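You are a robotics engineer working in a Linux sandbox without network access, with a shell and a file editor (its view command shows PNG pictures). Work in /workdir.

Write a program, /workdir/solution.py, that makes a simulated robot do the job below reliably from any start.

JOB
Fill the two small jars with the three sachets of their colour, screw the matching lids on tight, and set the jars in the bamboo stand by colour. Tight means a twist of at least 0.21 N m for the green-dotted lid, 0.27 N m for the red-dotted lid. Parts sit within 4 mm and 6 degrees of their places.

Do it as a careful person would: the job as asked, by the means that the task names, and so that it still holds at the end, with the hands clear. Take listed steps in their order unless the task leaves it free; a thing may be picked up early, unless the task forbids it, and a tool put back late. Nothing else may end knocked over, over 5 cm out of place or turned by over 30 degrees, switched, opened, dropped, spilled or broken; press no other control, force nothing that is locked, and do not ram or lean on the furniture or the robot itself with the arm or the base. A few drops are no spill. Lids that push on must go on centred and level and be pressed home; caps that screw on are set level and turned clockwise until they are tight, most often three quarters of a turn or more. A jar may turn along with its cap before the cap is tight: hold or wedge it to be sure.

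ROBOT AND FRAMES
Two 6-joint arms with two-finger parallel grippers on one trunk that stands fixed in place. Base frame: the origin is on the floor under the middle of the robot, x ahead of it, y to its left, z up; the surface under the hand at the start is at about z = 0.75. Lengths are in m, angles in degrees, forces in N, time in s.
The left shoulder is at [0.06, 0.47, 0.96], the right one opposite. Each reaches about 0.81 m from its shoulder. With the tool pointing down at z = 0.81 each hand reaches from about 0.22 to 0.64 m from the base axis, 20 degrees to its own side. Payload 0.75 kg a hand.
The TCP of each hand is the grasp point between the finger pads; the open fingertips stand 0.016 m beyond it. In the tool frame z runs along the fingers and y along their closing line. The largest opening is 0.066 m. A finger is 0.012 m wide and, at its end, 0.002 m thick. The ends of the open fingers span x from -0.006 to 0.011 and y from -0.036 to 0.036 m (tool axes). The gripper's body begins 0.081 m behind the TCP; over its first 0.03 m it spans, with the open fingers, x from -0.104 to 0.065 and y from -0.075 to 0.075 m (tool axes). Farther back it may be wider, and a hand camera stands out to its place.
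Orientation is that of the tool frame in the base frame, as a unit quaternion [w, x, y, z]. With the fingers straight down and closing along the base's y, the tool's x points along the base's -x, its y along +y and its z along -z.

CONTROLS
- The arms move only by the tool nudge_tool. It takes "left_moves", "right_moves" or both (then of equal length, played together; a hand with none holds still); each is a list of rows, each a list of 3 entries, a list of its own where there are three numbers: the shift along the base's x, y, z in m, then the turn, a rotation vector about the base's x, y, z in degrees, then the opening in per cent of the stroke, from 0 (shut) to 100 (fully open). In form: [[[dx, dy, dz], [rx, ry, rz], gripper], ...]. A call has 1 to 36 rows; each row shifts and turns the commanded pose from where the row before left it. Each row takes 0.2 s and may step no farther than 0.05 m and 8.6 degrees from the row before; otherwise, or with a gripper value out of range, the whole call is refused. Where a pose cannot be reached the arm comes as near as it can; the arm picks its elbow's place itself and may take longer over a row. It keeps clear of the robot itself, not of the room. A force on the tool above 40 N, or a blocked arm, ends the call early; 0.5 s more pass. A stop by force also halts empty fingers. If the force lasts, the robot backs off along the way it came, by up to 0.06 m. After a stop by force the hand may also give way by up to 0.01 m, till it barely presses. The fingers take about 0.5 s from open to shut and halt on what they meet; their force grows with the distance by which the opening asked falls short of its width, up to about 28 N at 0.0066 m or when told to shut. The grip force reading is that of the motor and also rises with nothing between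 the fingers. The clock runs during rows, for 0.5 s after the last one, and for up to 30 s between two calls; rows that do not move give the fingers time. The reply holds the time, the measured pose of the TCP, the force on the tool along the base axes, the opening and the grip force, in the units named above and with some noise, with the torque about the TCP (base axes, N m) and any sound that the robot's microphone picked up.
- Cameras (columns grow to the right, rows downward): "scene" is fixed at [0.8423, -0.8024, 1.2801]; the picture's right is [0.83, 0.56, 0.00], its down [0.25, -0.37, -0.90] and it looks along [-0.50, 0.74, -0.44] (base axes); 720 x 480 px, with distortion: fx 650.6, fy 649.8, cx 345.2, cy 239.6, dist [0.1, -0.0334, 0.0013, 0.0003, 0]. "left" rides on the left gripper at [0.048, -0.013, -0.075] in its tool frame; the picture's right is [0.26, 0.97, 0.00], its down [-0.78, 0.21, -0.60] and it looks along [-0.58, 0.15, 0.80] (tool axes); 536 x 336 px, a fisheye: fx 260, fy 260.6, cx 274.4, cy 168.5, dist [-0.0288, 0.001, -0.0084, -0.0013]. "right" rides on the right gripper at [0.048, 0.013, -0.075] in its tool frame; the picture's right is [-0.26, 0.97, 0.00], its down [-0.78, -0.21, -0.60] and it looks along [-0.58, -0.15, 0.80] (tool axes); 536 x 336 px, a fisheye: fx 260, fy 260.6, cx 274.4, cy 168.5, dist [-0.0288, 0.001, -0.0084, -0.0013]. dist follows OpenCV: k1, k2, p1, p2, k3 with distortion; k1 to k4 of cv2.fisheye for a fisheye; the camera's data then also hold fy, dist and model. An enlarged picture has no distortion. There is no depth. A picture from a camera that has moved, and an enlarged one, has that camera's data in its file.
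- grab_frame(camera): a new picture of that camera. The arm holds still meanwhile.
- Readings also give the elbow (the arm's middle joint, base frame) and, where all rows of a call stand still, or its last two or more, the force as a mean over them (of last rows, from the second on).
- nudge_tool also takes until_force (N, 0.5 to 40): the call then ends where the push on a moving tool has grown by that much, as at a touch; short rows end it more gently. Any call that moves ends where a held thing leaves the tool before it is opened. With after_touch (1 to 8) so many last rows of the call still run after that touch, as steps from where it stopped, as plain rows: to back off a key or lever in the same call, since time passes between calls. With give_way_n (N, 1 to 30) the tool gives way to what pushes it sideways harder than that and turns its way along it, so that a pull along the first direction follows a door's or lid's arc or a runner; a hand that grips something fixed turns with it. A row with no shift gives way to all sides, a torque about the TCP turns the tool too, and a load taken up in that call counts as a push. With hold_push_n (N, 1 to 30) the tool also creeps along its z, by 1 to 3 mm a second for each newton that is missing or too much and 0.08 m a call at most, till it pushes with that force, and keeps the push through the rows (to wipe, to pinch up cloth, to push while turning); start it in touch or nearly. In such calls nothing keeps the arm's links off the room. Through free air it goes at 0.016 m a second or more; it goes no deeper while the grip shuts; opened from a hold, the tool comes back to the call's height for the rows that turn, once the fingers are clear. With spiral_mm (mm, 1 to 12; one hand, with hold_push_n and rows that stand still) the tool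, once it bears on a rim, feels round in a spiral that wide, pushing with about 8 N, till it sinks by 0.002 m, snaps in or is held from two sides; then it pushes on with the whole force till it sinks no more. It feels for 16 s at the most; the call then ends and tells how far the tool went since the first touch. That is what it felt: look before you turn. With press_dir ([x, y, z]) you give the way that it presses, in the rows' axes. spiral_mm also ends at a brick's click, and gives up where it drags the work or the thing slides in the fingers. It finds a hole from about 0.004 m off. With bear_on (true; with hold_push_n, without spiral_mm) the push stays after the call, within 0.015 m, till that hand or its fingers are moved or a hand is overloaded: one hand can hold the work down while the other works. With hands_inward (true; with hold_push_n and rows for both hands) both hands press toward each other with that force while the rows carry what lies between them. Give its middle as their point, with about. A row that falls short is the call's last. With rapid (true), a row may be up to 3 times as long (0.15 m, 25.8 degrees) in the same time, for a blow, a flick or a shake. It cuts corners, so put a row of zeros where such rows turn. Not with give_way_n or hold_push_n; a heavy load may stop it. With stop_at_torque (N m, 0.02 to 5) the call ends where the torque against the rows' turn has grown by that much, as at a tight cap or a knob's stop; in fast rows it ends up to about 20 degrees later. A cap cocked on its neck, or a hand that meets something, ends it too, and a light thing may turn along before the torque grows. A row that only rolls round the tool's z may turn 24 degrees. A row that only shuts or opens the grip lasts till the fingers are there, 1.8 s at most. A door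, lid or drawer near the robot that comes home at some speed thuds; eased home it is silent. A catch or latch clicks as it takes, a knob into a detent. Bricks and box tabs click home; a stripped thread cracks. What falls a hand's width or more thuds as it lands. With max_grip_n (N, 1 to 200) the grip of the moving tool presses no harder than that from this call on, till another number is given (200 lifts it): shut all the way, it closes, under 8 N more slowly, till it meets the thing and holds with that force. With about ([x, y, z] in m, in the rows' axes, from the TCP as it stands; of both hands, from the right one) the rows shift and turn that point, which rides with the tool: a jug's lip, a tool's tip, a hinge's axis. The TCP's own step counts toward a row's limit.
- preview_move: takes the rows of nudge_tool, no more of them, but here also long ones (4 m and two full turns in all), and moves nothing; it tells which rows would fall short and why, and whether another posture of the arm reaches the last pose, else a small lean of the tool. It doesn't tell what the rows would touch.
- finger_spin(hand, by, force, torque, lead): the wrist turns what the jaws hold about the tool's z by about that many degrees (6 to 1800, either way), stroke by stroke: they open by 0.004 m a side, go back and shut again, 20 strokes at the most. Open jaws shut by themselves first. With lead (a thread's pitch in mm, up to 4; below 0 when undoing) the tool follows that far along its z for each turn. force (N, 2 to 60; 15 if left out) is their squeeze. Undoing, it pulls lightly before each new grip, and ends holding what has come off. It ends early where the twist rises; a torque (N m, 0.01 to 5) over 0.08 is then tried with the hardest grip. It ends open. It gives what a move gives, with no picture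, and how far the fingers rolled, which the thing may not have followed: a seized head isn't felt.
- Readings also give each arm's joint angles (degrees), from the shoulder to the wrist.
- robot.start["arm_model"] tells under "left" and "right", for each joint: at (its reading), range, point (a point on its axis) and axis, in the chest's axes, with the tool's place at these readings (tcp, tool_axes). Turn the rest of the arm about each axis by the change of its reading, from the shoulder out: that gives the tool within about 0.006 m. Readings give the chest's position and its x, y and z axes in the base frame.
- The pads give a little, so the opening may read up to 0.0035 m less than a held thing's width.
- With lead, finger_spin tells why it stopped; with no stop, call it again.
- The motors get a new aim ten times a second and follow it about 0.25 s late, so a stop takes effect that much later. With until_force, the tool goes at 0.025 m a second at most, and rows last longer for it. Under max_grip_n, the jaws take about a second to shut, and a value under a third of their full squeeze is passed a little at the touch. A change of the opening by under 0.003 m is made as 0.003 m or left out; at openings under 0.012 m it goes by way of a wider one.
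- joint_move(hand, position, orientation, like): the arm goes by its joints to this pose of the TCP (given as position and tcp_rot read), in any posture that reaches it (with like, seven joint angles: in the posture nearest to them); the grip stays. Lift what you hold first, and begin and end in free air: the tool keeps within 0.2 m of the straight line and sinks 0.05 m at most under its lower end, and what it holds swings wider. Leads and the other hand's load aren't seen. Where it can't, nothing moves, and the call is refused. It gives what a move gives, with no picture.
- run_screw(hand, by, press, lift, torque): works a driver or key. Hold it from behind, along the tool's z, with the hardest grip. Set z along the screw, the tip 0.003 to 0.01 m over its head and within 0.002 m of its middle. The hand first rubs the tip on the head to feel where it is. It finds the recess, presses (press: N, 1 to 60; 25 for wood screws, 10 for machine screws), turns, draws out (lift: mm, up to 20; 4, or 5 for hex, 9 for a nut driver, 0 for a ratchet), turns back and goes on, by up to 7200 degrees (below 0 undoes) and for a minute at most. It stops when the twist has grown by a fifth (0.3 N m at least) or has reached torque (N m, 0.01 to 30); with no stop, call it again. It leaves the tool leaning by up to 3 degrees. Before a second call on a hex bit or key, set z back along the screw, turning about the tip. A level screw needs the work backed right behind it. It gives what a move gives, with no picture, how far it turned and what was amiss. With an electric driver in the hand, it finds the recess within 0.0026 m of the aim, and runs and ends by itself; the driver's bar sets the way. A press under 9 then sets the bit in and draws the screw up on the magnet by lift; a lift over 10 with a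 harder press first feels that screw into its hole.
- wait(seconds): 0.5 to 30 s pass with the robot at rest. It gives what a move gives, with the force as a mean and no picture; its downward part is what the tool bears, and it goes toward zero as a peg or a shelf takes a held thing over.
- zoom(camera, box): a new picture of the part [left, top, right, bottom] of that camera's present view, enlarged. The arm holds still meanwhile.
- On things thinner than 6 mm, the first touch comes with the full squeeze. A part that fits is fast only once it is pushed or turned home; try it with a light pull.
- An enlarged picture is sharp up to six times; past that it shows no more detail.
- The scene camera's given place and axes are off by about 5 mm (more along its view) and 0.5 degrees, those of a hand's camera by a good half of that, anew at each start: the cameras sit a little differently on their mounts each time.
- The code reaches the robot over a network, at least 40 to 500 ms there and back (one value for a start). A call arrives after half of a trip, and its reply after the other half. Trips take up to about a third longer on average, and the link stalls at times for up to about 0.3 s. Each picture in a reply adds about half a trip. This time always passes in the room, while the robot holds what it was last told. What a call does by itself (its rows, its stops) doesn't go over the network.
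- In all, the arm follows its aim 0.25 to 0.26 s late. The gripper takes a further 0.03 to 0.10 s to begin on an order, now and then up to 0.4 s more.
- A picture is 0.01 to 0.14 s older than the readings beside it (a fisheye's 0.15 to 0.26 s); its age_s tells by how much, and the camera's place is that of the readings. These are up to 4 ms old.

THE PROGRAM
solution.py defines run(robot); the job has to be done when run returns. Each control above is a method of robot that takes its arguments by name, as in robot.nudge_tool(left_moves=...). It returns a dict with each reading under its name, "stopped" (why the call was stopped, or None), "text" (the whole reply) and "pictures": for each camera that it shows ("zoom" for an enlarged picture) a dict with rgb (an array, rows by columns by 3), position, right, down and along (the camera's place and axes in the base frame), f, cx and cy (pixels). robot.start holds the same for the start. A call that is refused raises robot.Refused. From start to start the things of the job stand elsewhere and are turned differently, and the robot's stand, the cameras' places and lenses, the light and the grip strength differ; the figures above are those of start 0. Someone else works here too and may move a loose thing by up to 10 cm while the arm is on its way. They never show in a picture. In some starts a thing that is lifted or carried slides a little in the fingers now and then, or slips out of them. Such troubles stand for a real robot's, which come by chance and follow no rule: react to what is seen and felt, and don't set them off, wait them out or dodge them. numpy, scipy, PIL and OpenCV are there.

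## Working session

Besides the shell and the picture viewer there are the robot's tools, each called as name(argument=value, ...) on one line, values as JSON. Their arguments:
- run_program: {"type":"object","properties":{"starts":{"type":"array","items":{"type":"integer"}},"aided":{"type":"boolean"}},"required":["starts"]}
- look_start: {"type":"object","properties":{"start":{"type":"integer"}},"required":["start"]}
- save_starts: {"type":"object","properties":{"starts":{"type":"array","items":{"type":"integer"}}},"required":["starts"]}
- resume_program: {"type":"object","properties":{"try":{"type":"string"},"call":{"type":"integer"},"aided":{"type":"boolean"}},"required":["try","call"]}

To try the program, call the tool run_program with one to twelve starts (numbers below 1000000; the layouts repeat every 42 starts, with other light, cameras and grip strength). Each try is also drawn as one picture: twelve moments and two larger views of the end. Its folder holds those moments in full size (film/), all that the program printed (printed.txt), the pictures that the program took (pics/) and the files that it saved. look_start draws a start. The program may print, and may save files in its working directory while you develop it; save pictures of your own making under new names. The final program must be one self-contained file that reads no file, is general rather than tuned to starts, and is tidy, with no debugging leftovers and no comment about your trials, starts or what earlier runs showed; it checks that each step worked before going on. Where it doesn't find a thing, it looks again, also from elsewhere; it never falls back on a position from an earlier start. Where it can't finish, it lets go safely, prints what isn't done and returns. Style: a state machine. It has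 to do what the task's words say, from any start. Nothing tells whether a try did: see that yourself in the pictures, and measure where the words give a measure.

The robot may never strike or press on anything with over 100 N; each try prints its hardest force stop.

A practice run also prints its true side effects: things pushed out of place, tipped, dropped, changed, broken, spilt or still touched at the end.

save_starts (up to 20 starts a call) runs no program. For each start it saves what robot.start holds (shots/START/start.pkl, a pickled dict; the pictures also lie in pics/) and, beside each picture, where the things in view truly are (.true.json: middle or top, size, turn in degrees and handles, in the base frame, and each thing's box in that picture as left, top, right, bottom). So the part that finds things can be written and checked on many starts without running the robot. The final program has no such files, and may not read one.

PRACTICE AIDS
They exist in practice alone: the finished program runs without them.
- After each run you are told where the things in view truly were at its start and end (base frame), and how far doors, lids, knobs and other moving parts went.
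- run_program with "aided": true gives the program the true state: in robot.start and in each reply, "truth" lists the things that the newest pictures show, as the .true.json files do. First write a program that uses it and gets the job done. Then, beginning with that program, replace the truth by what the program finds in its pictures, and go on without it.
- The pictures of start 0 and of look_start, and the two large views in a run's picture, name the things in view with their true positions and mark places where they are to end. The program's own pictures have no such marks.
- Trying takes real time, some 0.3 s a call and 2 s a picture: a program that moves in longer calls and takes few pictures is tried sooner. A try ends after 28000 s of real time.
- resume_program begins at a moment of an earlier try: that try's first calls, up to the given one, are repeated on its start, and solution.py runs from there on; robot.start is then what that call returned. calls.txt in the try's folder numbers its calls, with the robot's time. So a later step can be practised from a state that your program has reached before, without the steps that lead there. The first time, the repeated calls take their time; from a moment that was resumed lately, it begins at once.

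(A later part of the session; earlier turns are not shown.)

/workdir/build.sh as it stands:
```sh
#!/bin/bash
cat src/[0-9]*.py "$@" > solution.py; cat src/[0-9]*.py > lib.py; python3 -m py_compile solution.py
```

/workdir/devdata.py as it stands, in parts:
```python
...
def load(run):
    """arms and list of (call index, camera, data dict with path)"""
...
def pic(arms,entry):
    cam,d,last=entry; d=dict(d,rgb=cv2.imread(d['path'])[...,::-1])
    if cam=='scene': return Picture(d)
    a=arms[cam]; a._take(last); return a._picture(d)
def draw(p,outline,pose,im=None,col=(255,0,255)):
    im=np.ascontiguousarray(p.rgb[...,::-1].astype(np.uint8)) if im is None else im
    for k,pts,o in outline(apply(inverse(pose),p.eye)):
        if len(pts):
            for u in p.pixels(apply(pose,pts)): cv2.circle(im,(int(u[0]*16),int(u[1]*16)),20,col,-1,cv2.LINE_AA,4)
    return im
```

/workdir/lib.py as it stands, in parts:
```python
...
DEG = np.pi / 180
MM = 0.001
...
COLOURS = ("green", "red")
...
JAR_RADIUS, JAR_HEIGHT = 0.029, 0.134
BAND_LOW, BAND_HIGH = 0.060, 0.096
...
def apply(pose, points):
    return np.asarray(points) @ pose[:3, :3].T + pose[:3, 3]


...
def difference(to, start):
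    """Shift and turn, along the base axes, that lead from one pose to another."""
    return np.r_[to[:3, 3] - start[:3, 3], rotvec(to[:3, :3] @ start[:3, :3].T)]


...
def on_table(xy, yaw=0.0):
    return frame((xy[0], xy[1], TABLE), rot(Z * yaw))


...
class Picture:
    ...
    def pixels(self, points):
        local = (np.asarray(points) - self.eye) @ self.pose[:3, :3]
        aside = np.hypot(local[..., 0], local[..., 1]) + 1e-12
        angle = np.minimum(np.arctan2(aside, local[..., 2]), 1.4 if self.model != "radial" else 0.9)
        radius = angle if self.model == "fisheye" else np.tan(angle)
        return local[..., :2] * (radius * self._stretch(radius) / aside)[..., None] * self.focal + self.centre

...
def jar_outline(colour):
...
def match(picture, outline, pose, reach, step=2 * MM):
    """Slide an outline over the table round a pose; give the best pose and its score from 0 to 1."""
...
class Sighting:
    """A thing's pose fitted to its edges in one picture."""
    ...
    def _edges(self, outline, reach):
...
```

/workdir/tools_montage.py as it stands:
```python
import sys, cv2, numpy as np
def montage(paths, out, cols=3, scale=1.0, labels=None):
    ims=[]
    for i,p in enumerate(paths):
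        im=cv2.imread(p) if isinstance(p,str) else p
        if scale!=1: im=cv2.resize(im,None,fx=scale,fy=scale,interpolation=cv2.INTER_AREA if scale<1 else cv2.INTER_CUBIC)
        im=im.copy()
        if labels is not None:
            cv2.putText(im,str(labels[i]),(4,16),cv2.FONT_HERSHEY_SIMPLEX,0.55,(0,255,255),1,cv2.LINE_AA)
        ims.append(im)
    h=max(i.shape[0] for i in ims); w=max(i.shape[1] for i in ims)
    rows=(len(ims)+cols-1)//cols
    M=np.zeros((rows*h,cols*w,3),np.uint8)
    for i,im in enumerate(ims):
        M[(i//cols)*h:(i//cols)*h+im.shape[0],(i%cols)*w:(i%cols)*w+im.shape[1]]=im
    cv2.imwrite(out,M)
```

View /workdir/tmp/a.png

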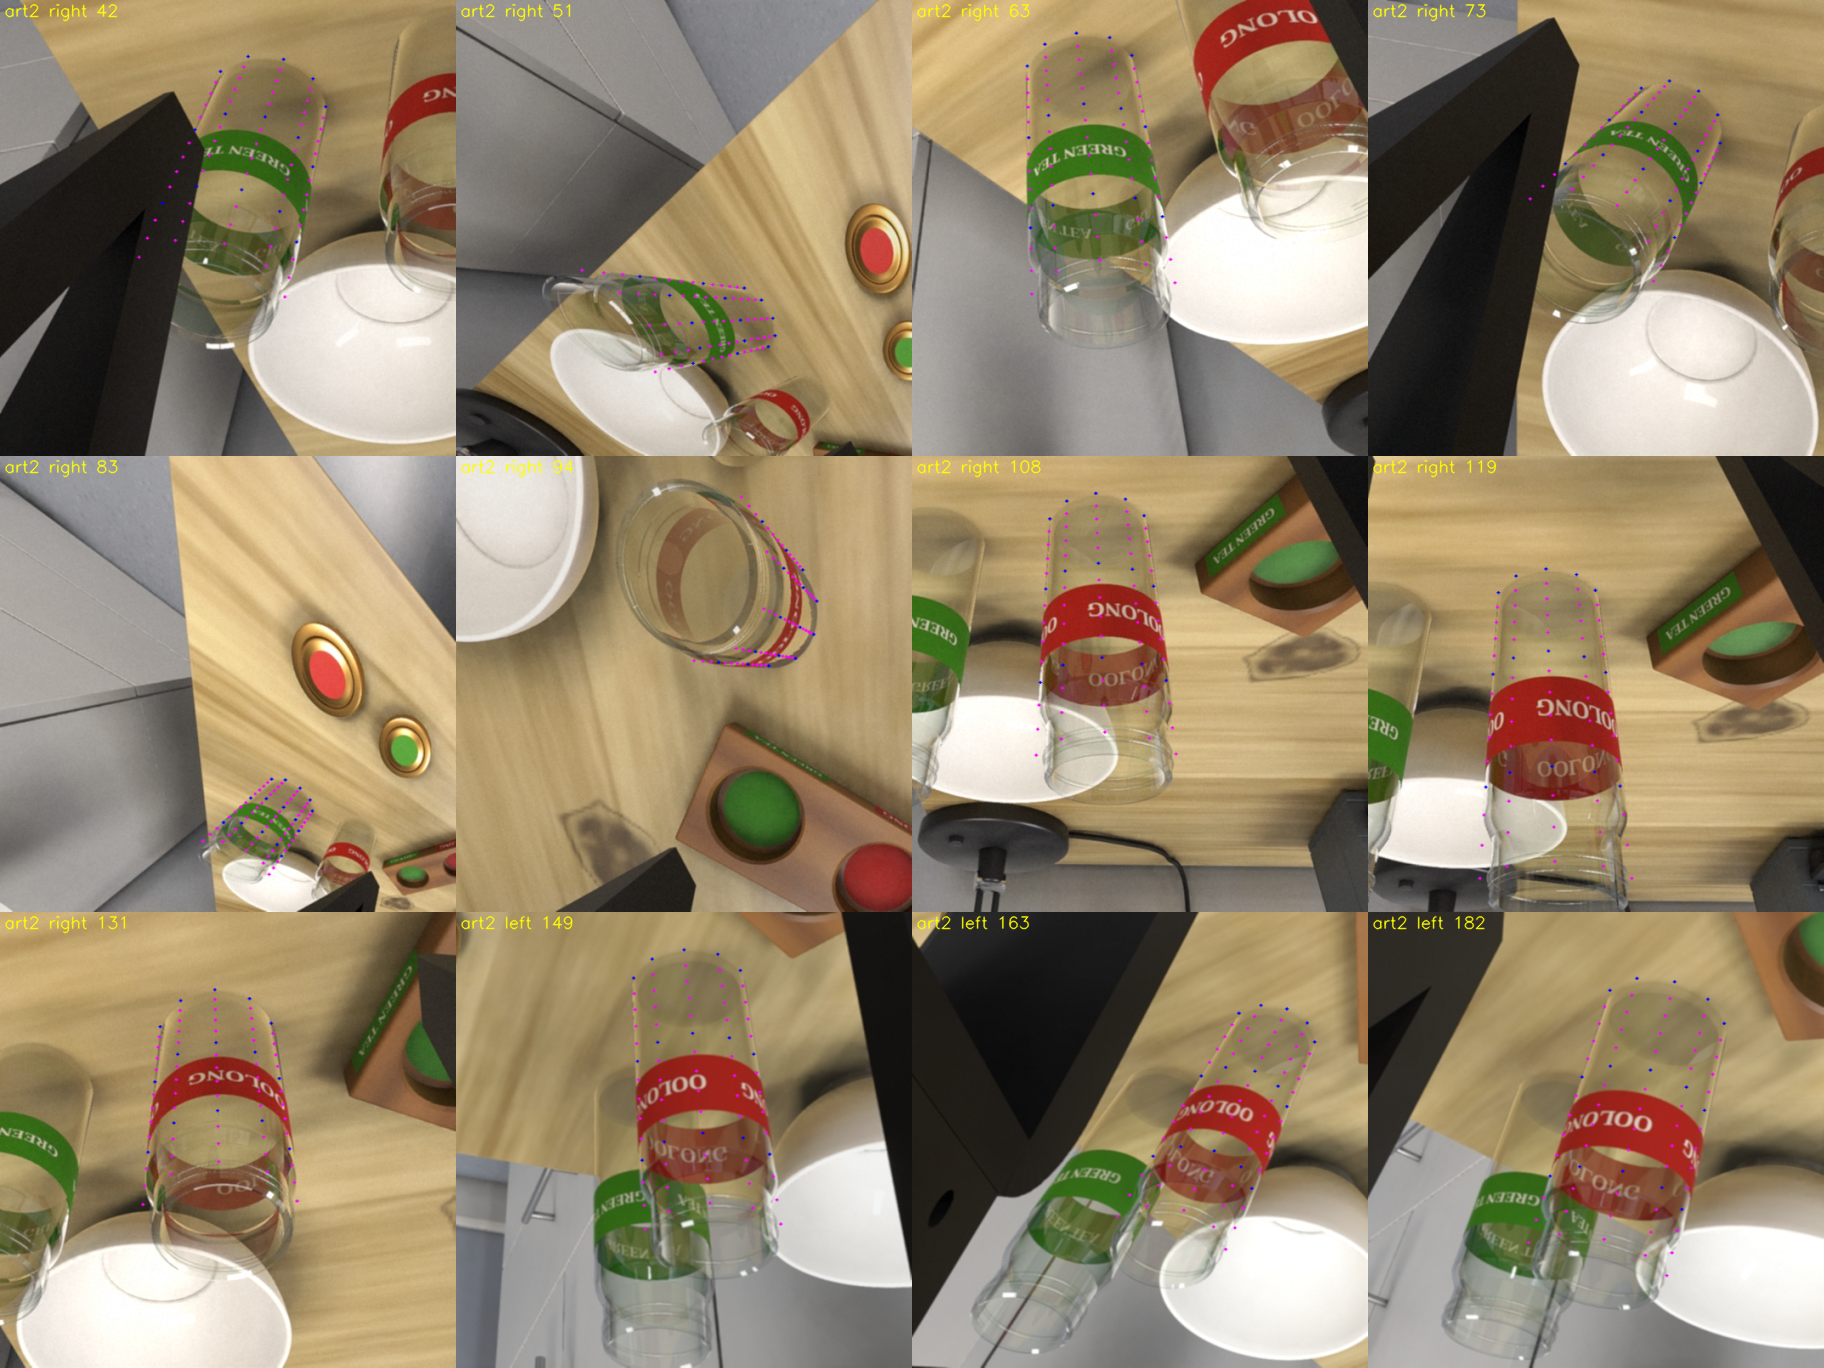

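```bash
cd /workdir && sed -i 's/^BAND_LOW, BAND_HIGH = .*/BAND_LOW, BAND_HIGH = 0.060, 0.091/' src/00_base.py && ./build.sh && cat > an13.py <<'EOF'
from devdata import *
import lib
from tools_montage import montage
ims=[];labs=[]
for run in ['runs/006_start2','runs/006_start21','runs/006_start34','runs/006_start12']:
    arms,pics,log,start=load(run); v=pickle.load(open(run+'/cal.pkl','rb'))
    arms['left'].calibration=v[:15]; arms['right'].calibration=v[15:30]
    marks=pickle.load(open(run+'/marks.pkl','rb')); E=[]
    for side,name,P,q,ci in marks:
        if name!='jar' or side=='left': continue
        p=pic(arms,pics[ci]); c=on_table(P[:2]+v[30:].reshape(3,3)[:,:2].mean(0))
        ms=[match(p,jar_outline(col),c,0.01,MM) for col in COLOURS]; k=int(ms[1][1]>ms[0][1]); o=jar_outline(COLOURS[k])
        s=Sighting(p,o,ms[k][0],spread=(.005,.005,.002,.01,.01,.5))
        d=difference(s.pose,c)
        if run[-1]=='2' and run[-2]=='t': print(ci,k,'%.2f %.2f'%(ms[k][1],s.cover),d[:3]*1000,d[3:]/DEG)
        if s.cover>0.5:
            pts,f,n,_=s._edges(o,3); E.append((p,k,c,pts,f,n))
        ims.append(draw(p,o,s.pose)); labs.append('%s %d %.2f'%(run[-4:],ci,s.cover))
    def res(x):
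        out=[]
        for p,k,c,pts,f,n in E:
            q=pts.copy(); q[:,:2]*=x[0]/JAR_RADIUS; q[np.isclose(pts[:,2],BAND_LOW),2]=x[1]; q[np.isclose(pts[:,2],BAND_HIGH),2]=x[2]; q[:,:2]+=x[3+2*k:5+2*k]
            out.append(np.sum((p.pixels(apply(c,q))-f)*n,1))
        return np.concatenate(out)
    r=least_squares(res,[.029,.06,.091,0,0,0,0],x_scale=0.001,loss='soft_l1'); print(run,len(E),r.x*1000,np.median(np.abs(r.fun)))
montage(ims[0:48:2],'tmp/a.png',6,0.55,labs[0:48:2])
EOF
python3 an13.py
```

```text
42 0 0.39 0.34 [ 5.12 -4.38 -3.45] [-1.88 -0.57 16.49]
43 1 0.47 0.38 [ 4.68  0.77 -2.23] [ 0.29 -1.63 -4.67]
51 0 0.50 0.17 [ 5.67 -1.93 -1.88] [-0.67 -0.88 14.48]
52 1 0.48 0.34 [ 7.53  2.93 -4.1 ] [ 0.78 -2.19 -2.18]
63 0 0.56 0.28 [ 6.09 -5.18 -3.16] [ -0.57  -0.88 -31.8 ]
64 1 0.39 0.41 [10.63 -3.24 -6.05] [-0.57 -2.96 -2.74]
73 0 0.48 0.00 [ 4.96 -2.52 -3.08] [-1.37 -1.7  10.62]
74 1 0.42 0.68 [ 1.62  1.6  -1.44] [  0.59  -1.43 -16.93]
83 0 0.49 0.23 [ 5.62 -1.79 -1.4 ] [ -0.55  -0.84 -14.82]
84 1 0.48 0.27 [ 5.5   1.12 -4.17] [  0.47  -1.38 -19.4 ]
94 1 0.22 0.66 [-0.04  1.1   0.18] [ 0.02 -0.25 -0.56]
107 0 0.43 0.57 [18.42 -3.64 -8.28] [  0.26  -2.05 -16.49]
108 1 0.54 0.37 [15.05 -0.05 -7.55] [-0.25 -1.79 -2.46]
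118 0 0.46 0.34 [13.74 -3.21 -3.23] [  0.03  -1.14 -16.91]
119 1 0.60 0.40 [21.07 -0.8  -9.93] [-0.98  0.27 42.1 ]
130 0 0.39 0.36 [ 5.4  -4.01 -3.19] [-1.62 -0.99 12.81]
131 1 0.47 0.02 [ 5.6   0.41 -2.42] [ 0.21 -2.07 -9.89]
runs/006_start2 3 [29.78 56.5  85.24  8.26 -1.57  0.94  0.77] 0.5757569770054284
runs/006_start21 5 [28.9  59.93 89.75 -0.89  1.01 -0.37  0.1 ] 0.6302437480465
runs/006_start34 5 [29.85 60.53 88.72  1.51  0.81  1.12  0.23] 0.6018965600738755
runs/006_start12 2 [29.57 62.11 90.08 11.05 26.78 -0.19 -1.96] 0.6618275127706621
```

View /workdir/tmp/a.png

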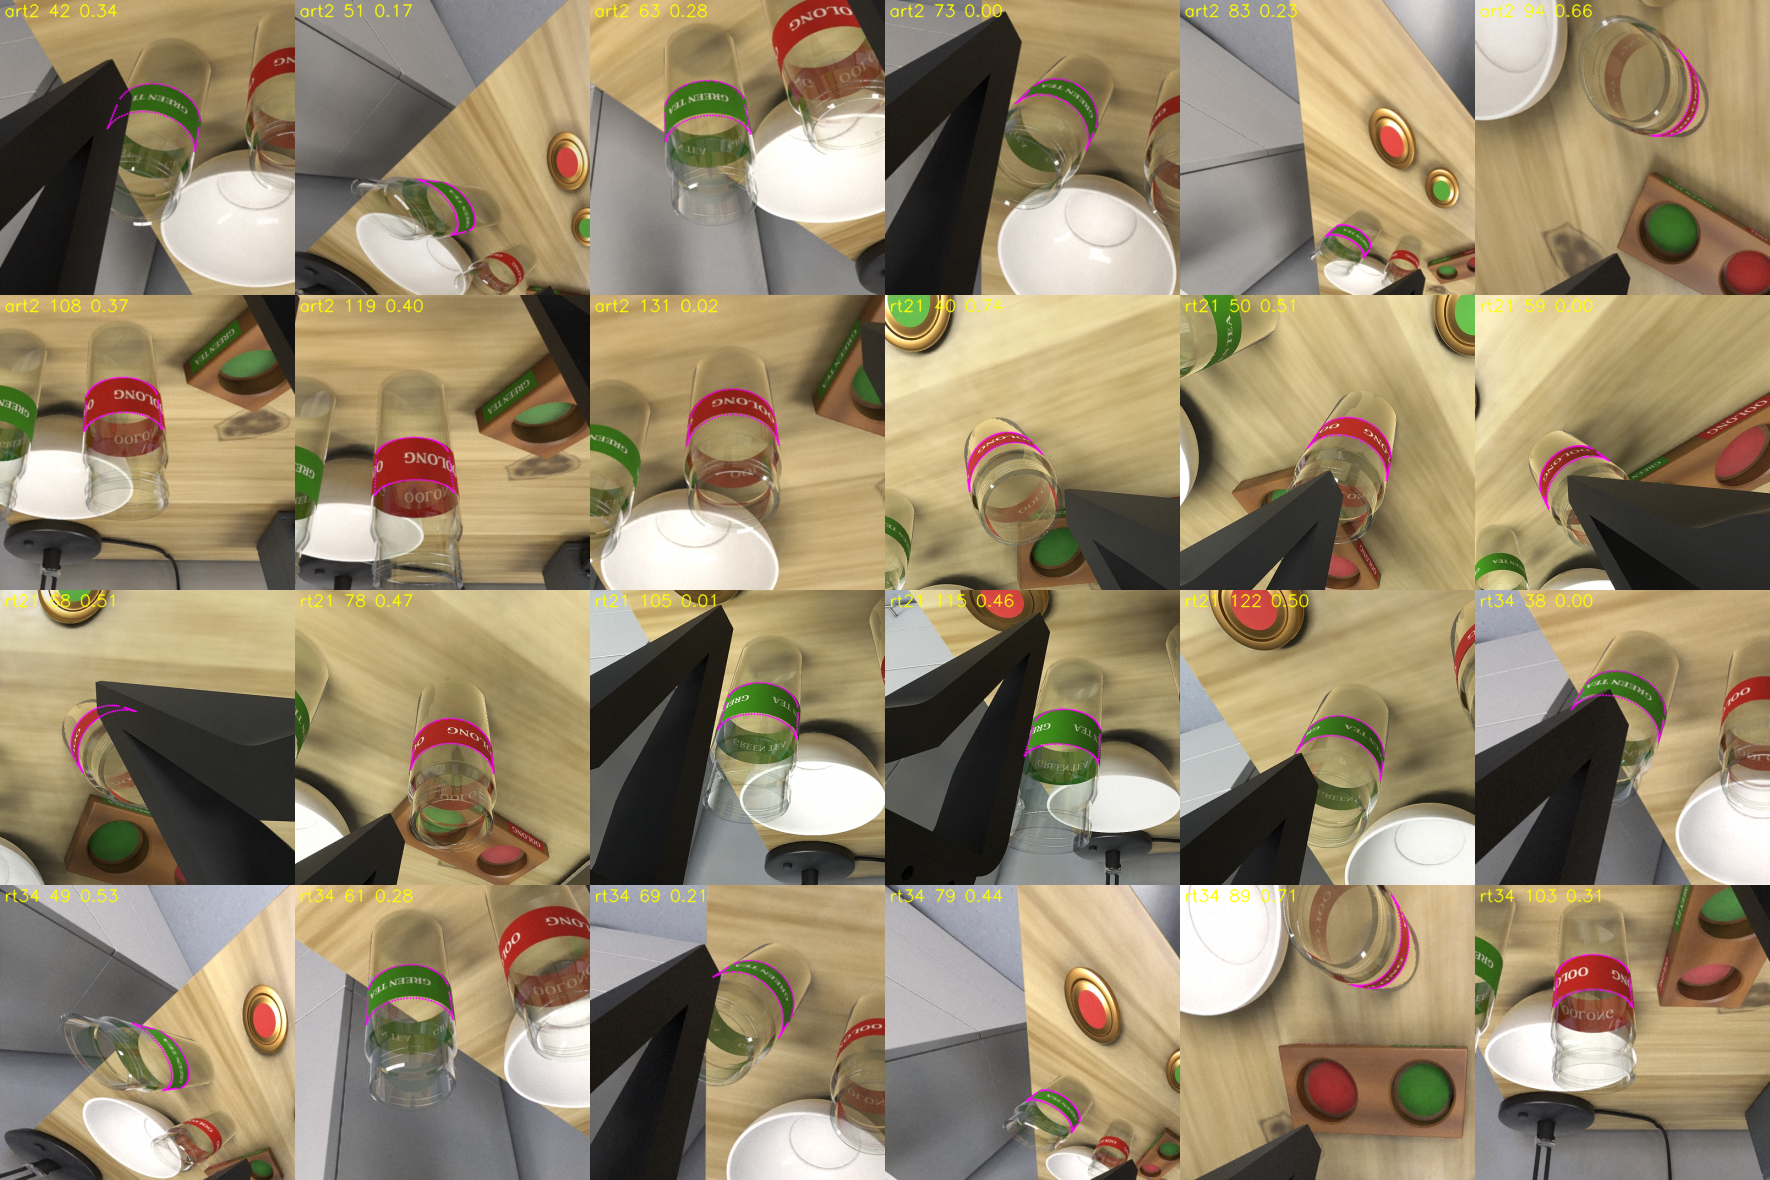

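```bash
cd /workdir && sed -i 's/^BAND_LOW, BAND_HIGH = .*/BAND_LOW, BAND_HIGH = 0.0605, 0.0888/; s/^JAR_RADIUS, JAR_HEIGHT = .*/JAR_RADIUS, JAR_HEIGHT = 0.0293, 0.134/' src/00_base.py && ./build.sh && python3 an13.py
```

```text
42 0 0.61 0.66 [ 3.03 -1.05 -0.89] [-0.03 -0.37  2.79]
43 1 0.69 0.89 [ 1.91  0.57 -0.34] [ 0.08 -0.5   3.29]
51 0 0.77 0.89 [ 3.99 -0.98 -1.07] [-0.14 -0.54  0.75]
52 1 0.68 0.85 [ 3.45  1.44 -1.55] [-0.06 -0.63 -2.04]
63 0 0.91 0.93 [ 3.05 -2.49 -0.72] [-0.16 -0.22 -4.03]
64 1 0.65 0.67 [ 3.04 -1.04 -1.29] [ -0.06  -0.44 -13.89]
73 0 0.76 0.89 [ 1.68 -0.16 -0.49] [-0.06 -0.33 10.88]
74 1 0.57 0.79 [ 0.64  1.28 -0.64] [  0.17  -0.38 -18.73]
83 0 0.69 0.88 [ 5.08 -1.4  -1.56] [-0.33 -0.7  -4.52]
84 1 0.76 0.80 [ 3.98  1.37 -2.05] [-0.05 -0.34  0.32]
94 1 0.25 0.71 [-0.84  1.56  0.36] [0.47 0.53 3.94]
107 0 0.71 0.73 [ 4.92 -0.69 -0.67] [ 0.28 -0.34 12.3 ]
108 1 0.88 0.35 [ 3.58  0.94 -0.25] [ 0.1  -0.34  1.34]
118 0 0.58 0.59 [ 3.94 -0.73  0.86] [ 0.2  -0.3  -3.34]
119 1 0.89 0.90 [2.9  0.93 0.75] [ 0.08 -0.14 -2.35]
130 0 0.66 0.67 [ 3.07 -1.15 -0.47] [-0.03 -0.46  0.36]
131 1 0.70 0.90 [1.73 0.59 0.17] [ 0.07 -0.58 -0.55]
runs/006_start2 16 [29.11 63.5  91.12 -0.6   0.54 -1.25  0.82] 0.6260509847093207
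runs/006_start21 16 [29.23 62.48 90.48 -0.32  0.41 -1.24 -0.46] 1.4930935983677762
runs/006_start34 16 [29.1  62.13 90.1   1.18  0.16 -0.06  0.69] 1.0507977902204622
runs/006_start12 13 [28.96 63.13 90.97 -3.78 -0.84 -1.44 -1.67] 0.6784065317170684
```

```bash
cd /workdir && sed -i 's/^BAND_LOW, BAND_HIGH = .*/BAND_LOW, BAND_HIGH = 0.0627, 0.0907/; s/^JAR_RADIUS, JAR_HEIGHT = .*/JAR_RADIUS, JAR_HEIGHT = 0.0291, 0.134/' src/00_base.py && ./build.sh && cat > an14.py <<'EOF'
from devdata import *
from tools_montage import montage
ims=[];labs=[]
for run in ['runs/006_start2','runs/006_start21','runs/006_start34']:
    arms,pics,log,start=load(run); v=pickle.load(open(run+'/cal.pkl','rb'))
    arms['left'].calibration=v[:15]; arms['right'].calibration=v[15:30]
    marks=pickle.load(open(run+'/marks.pkl','rb'))
    t=[t for t in start['truth'] if 'rack' in t['name']][0]
    for side,name,P,q,ci in marks:
        if name!='rack': continue
        p=pic(arms,pics[ci]); im=np.ascontiguousarray(p.rgb[...,::-1].astype(np.uint8))
        c=on_table(P[:2]+v[36:38],t['yaw']*DEG)
        for sx in(-1,1):
            for sy in(-1,1):
                for h in (0,0.006):
                    u=p.pixels(apply(c,[sx*.086,sy*.042,h])); cv2.circle(im,(int(u[0]*16),int(u[1]*16)),20,(255,0,255),-1,cv2.LINE_AA,4)
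        for x in(-.056,0,.056):
            for y in(-.022,.022):
                for dx in(-.018,.018):
                    for h in(.05,.106,.116,.126):
                        u=p.pixels(apply(c,[x+dx,y,h])); cv2.circle(im,(int(u[0]*16),int(u[1]*16)),20,(255,0,0),-1,cv2.LINE_AA,4)
        ims.append(im); labs.append('%s %s %d'%(run[-4:],side,ci))
print(len(ims))
montage(ims[:12],'tmp/a.png',4,0.9,labs)
EOF
python3 an14.py
```

```text
15
```

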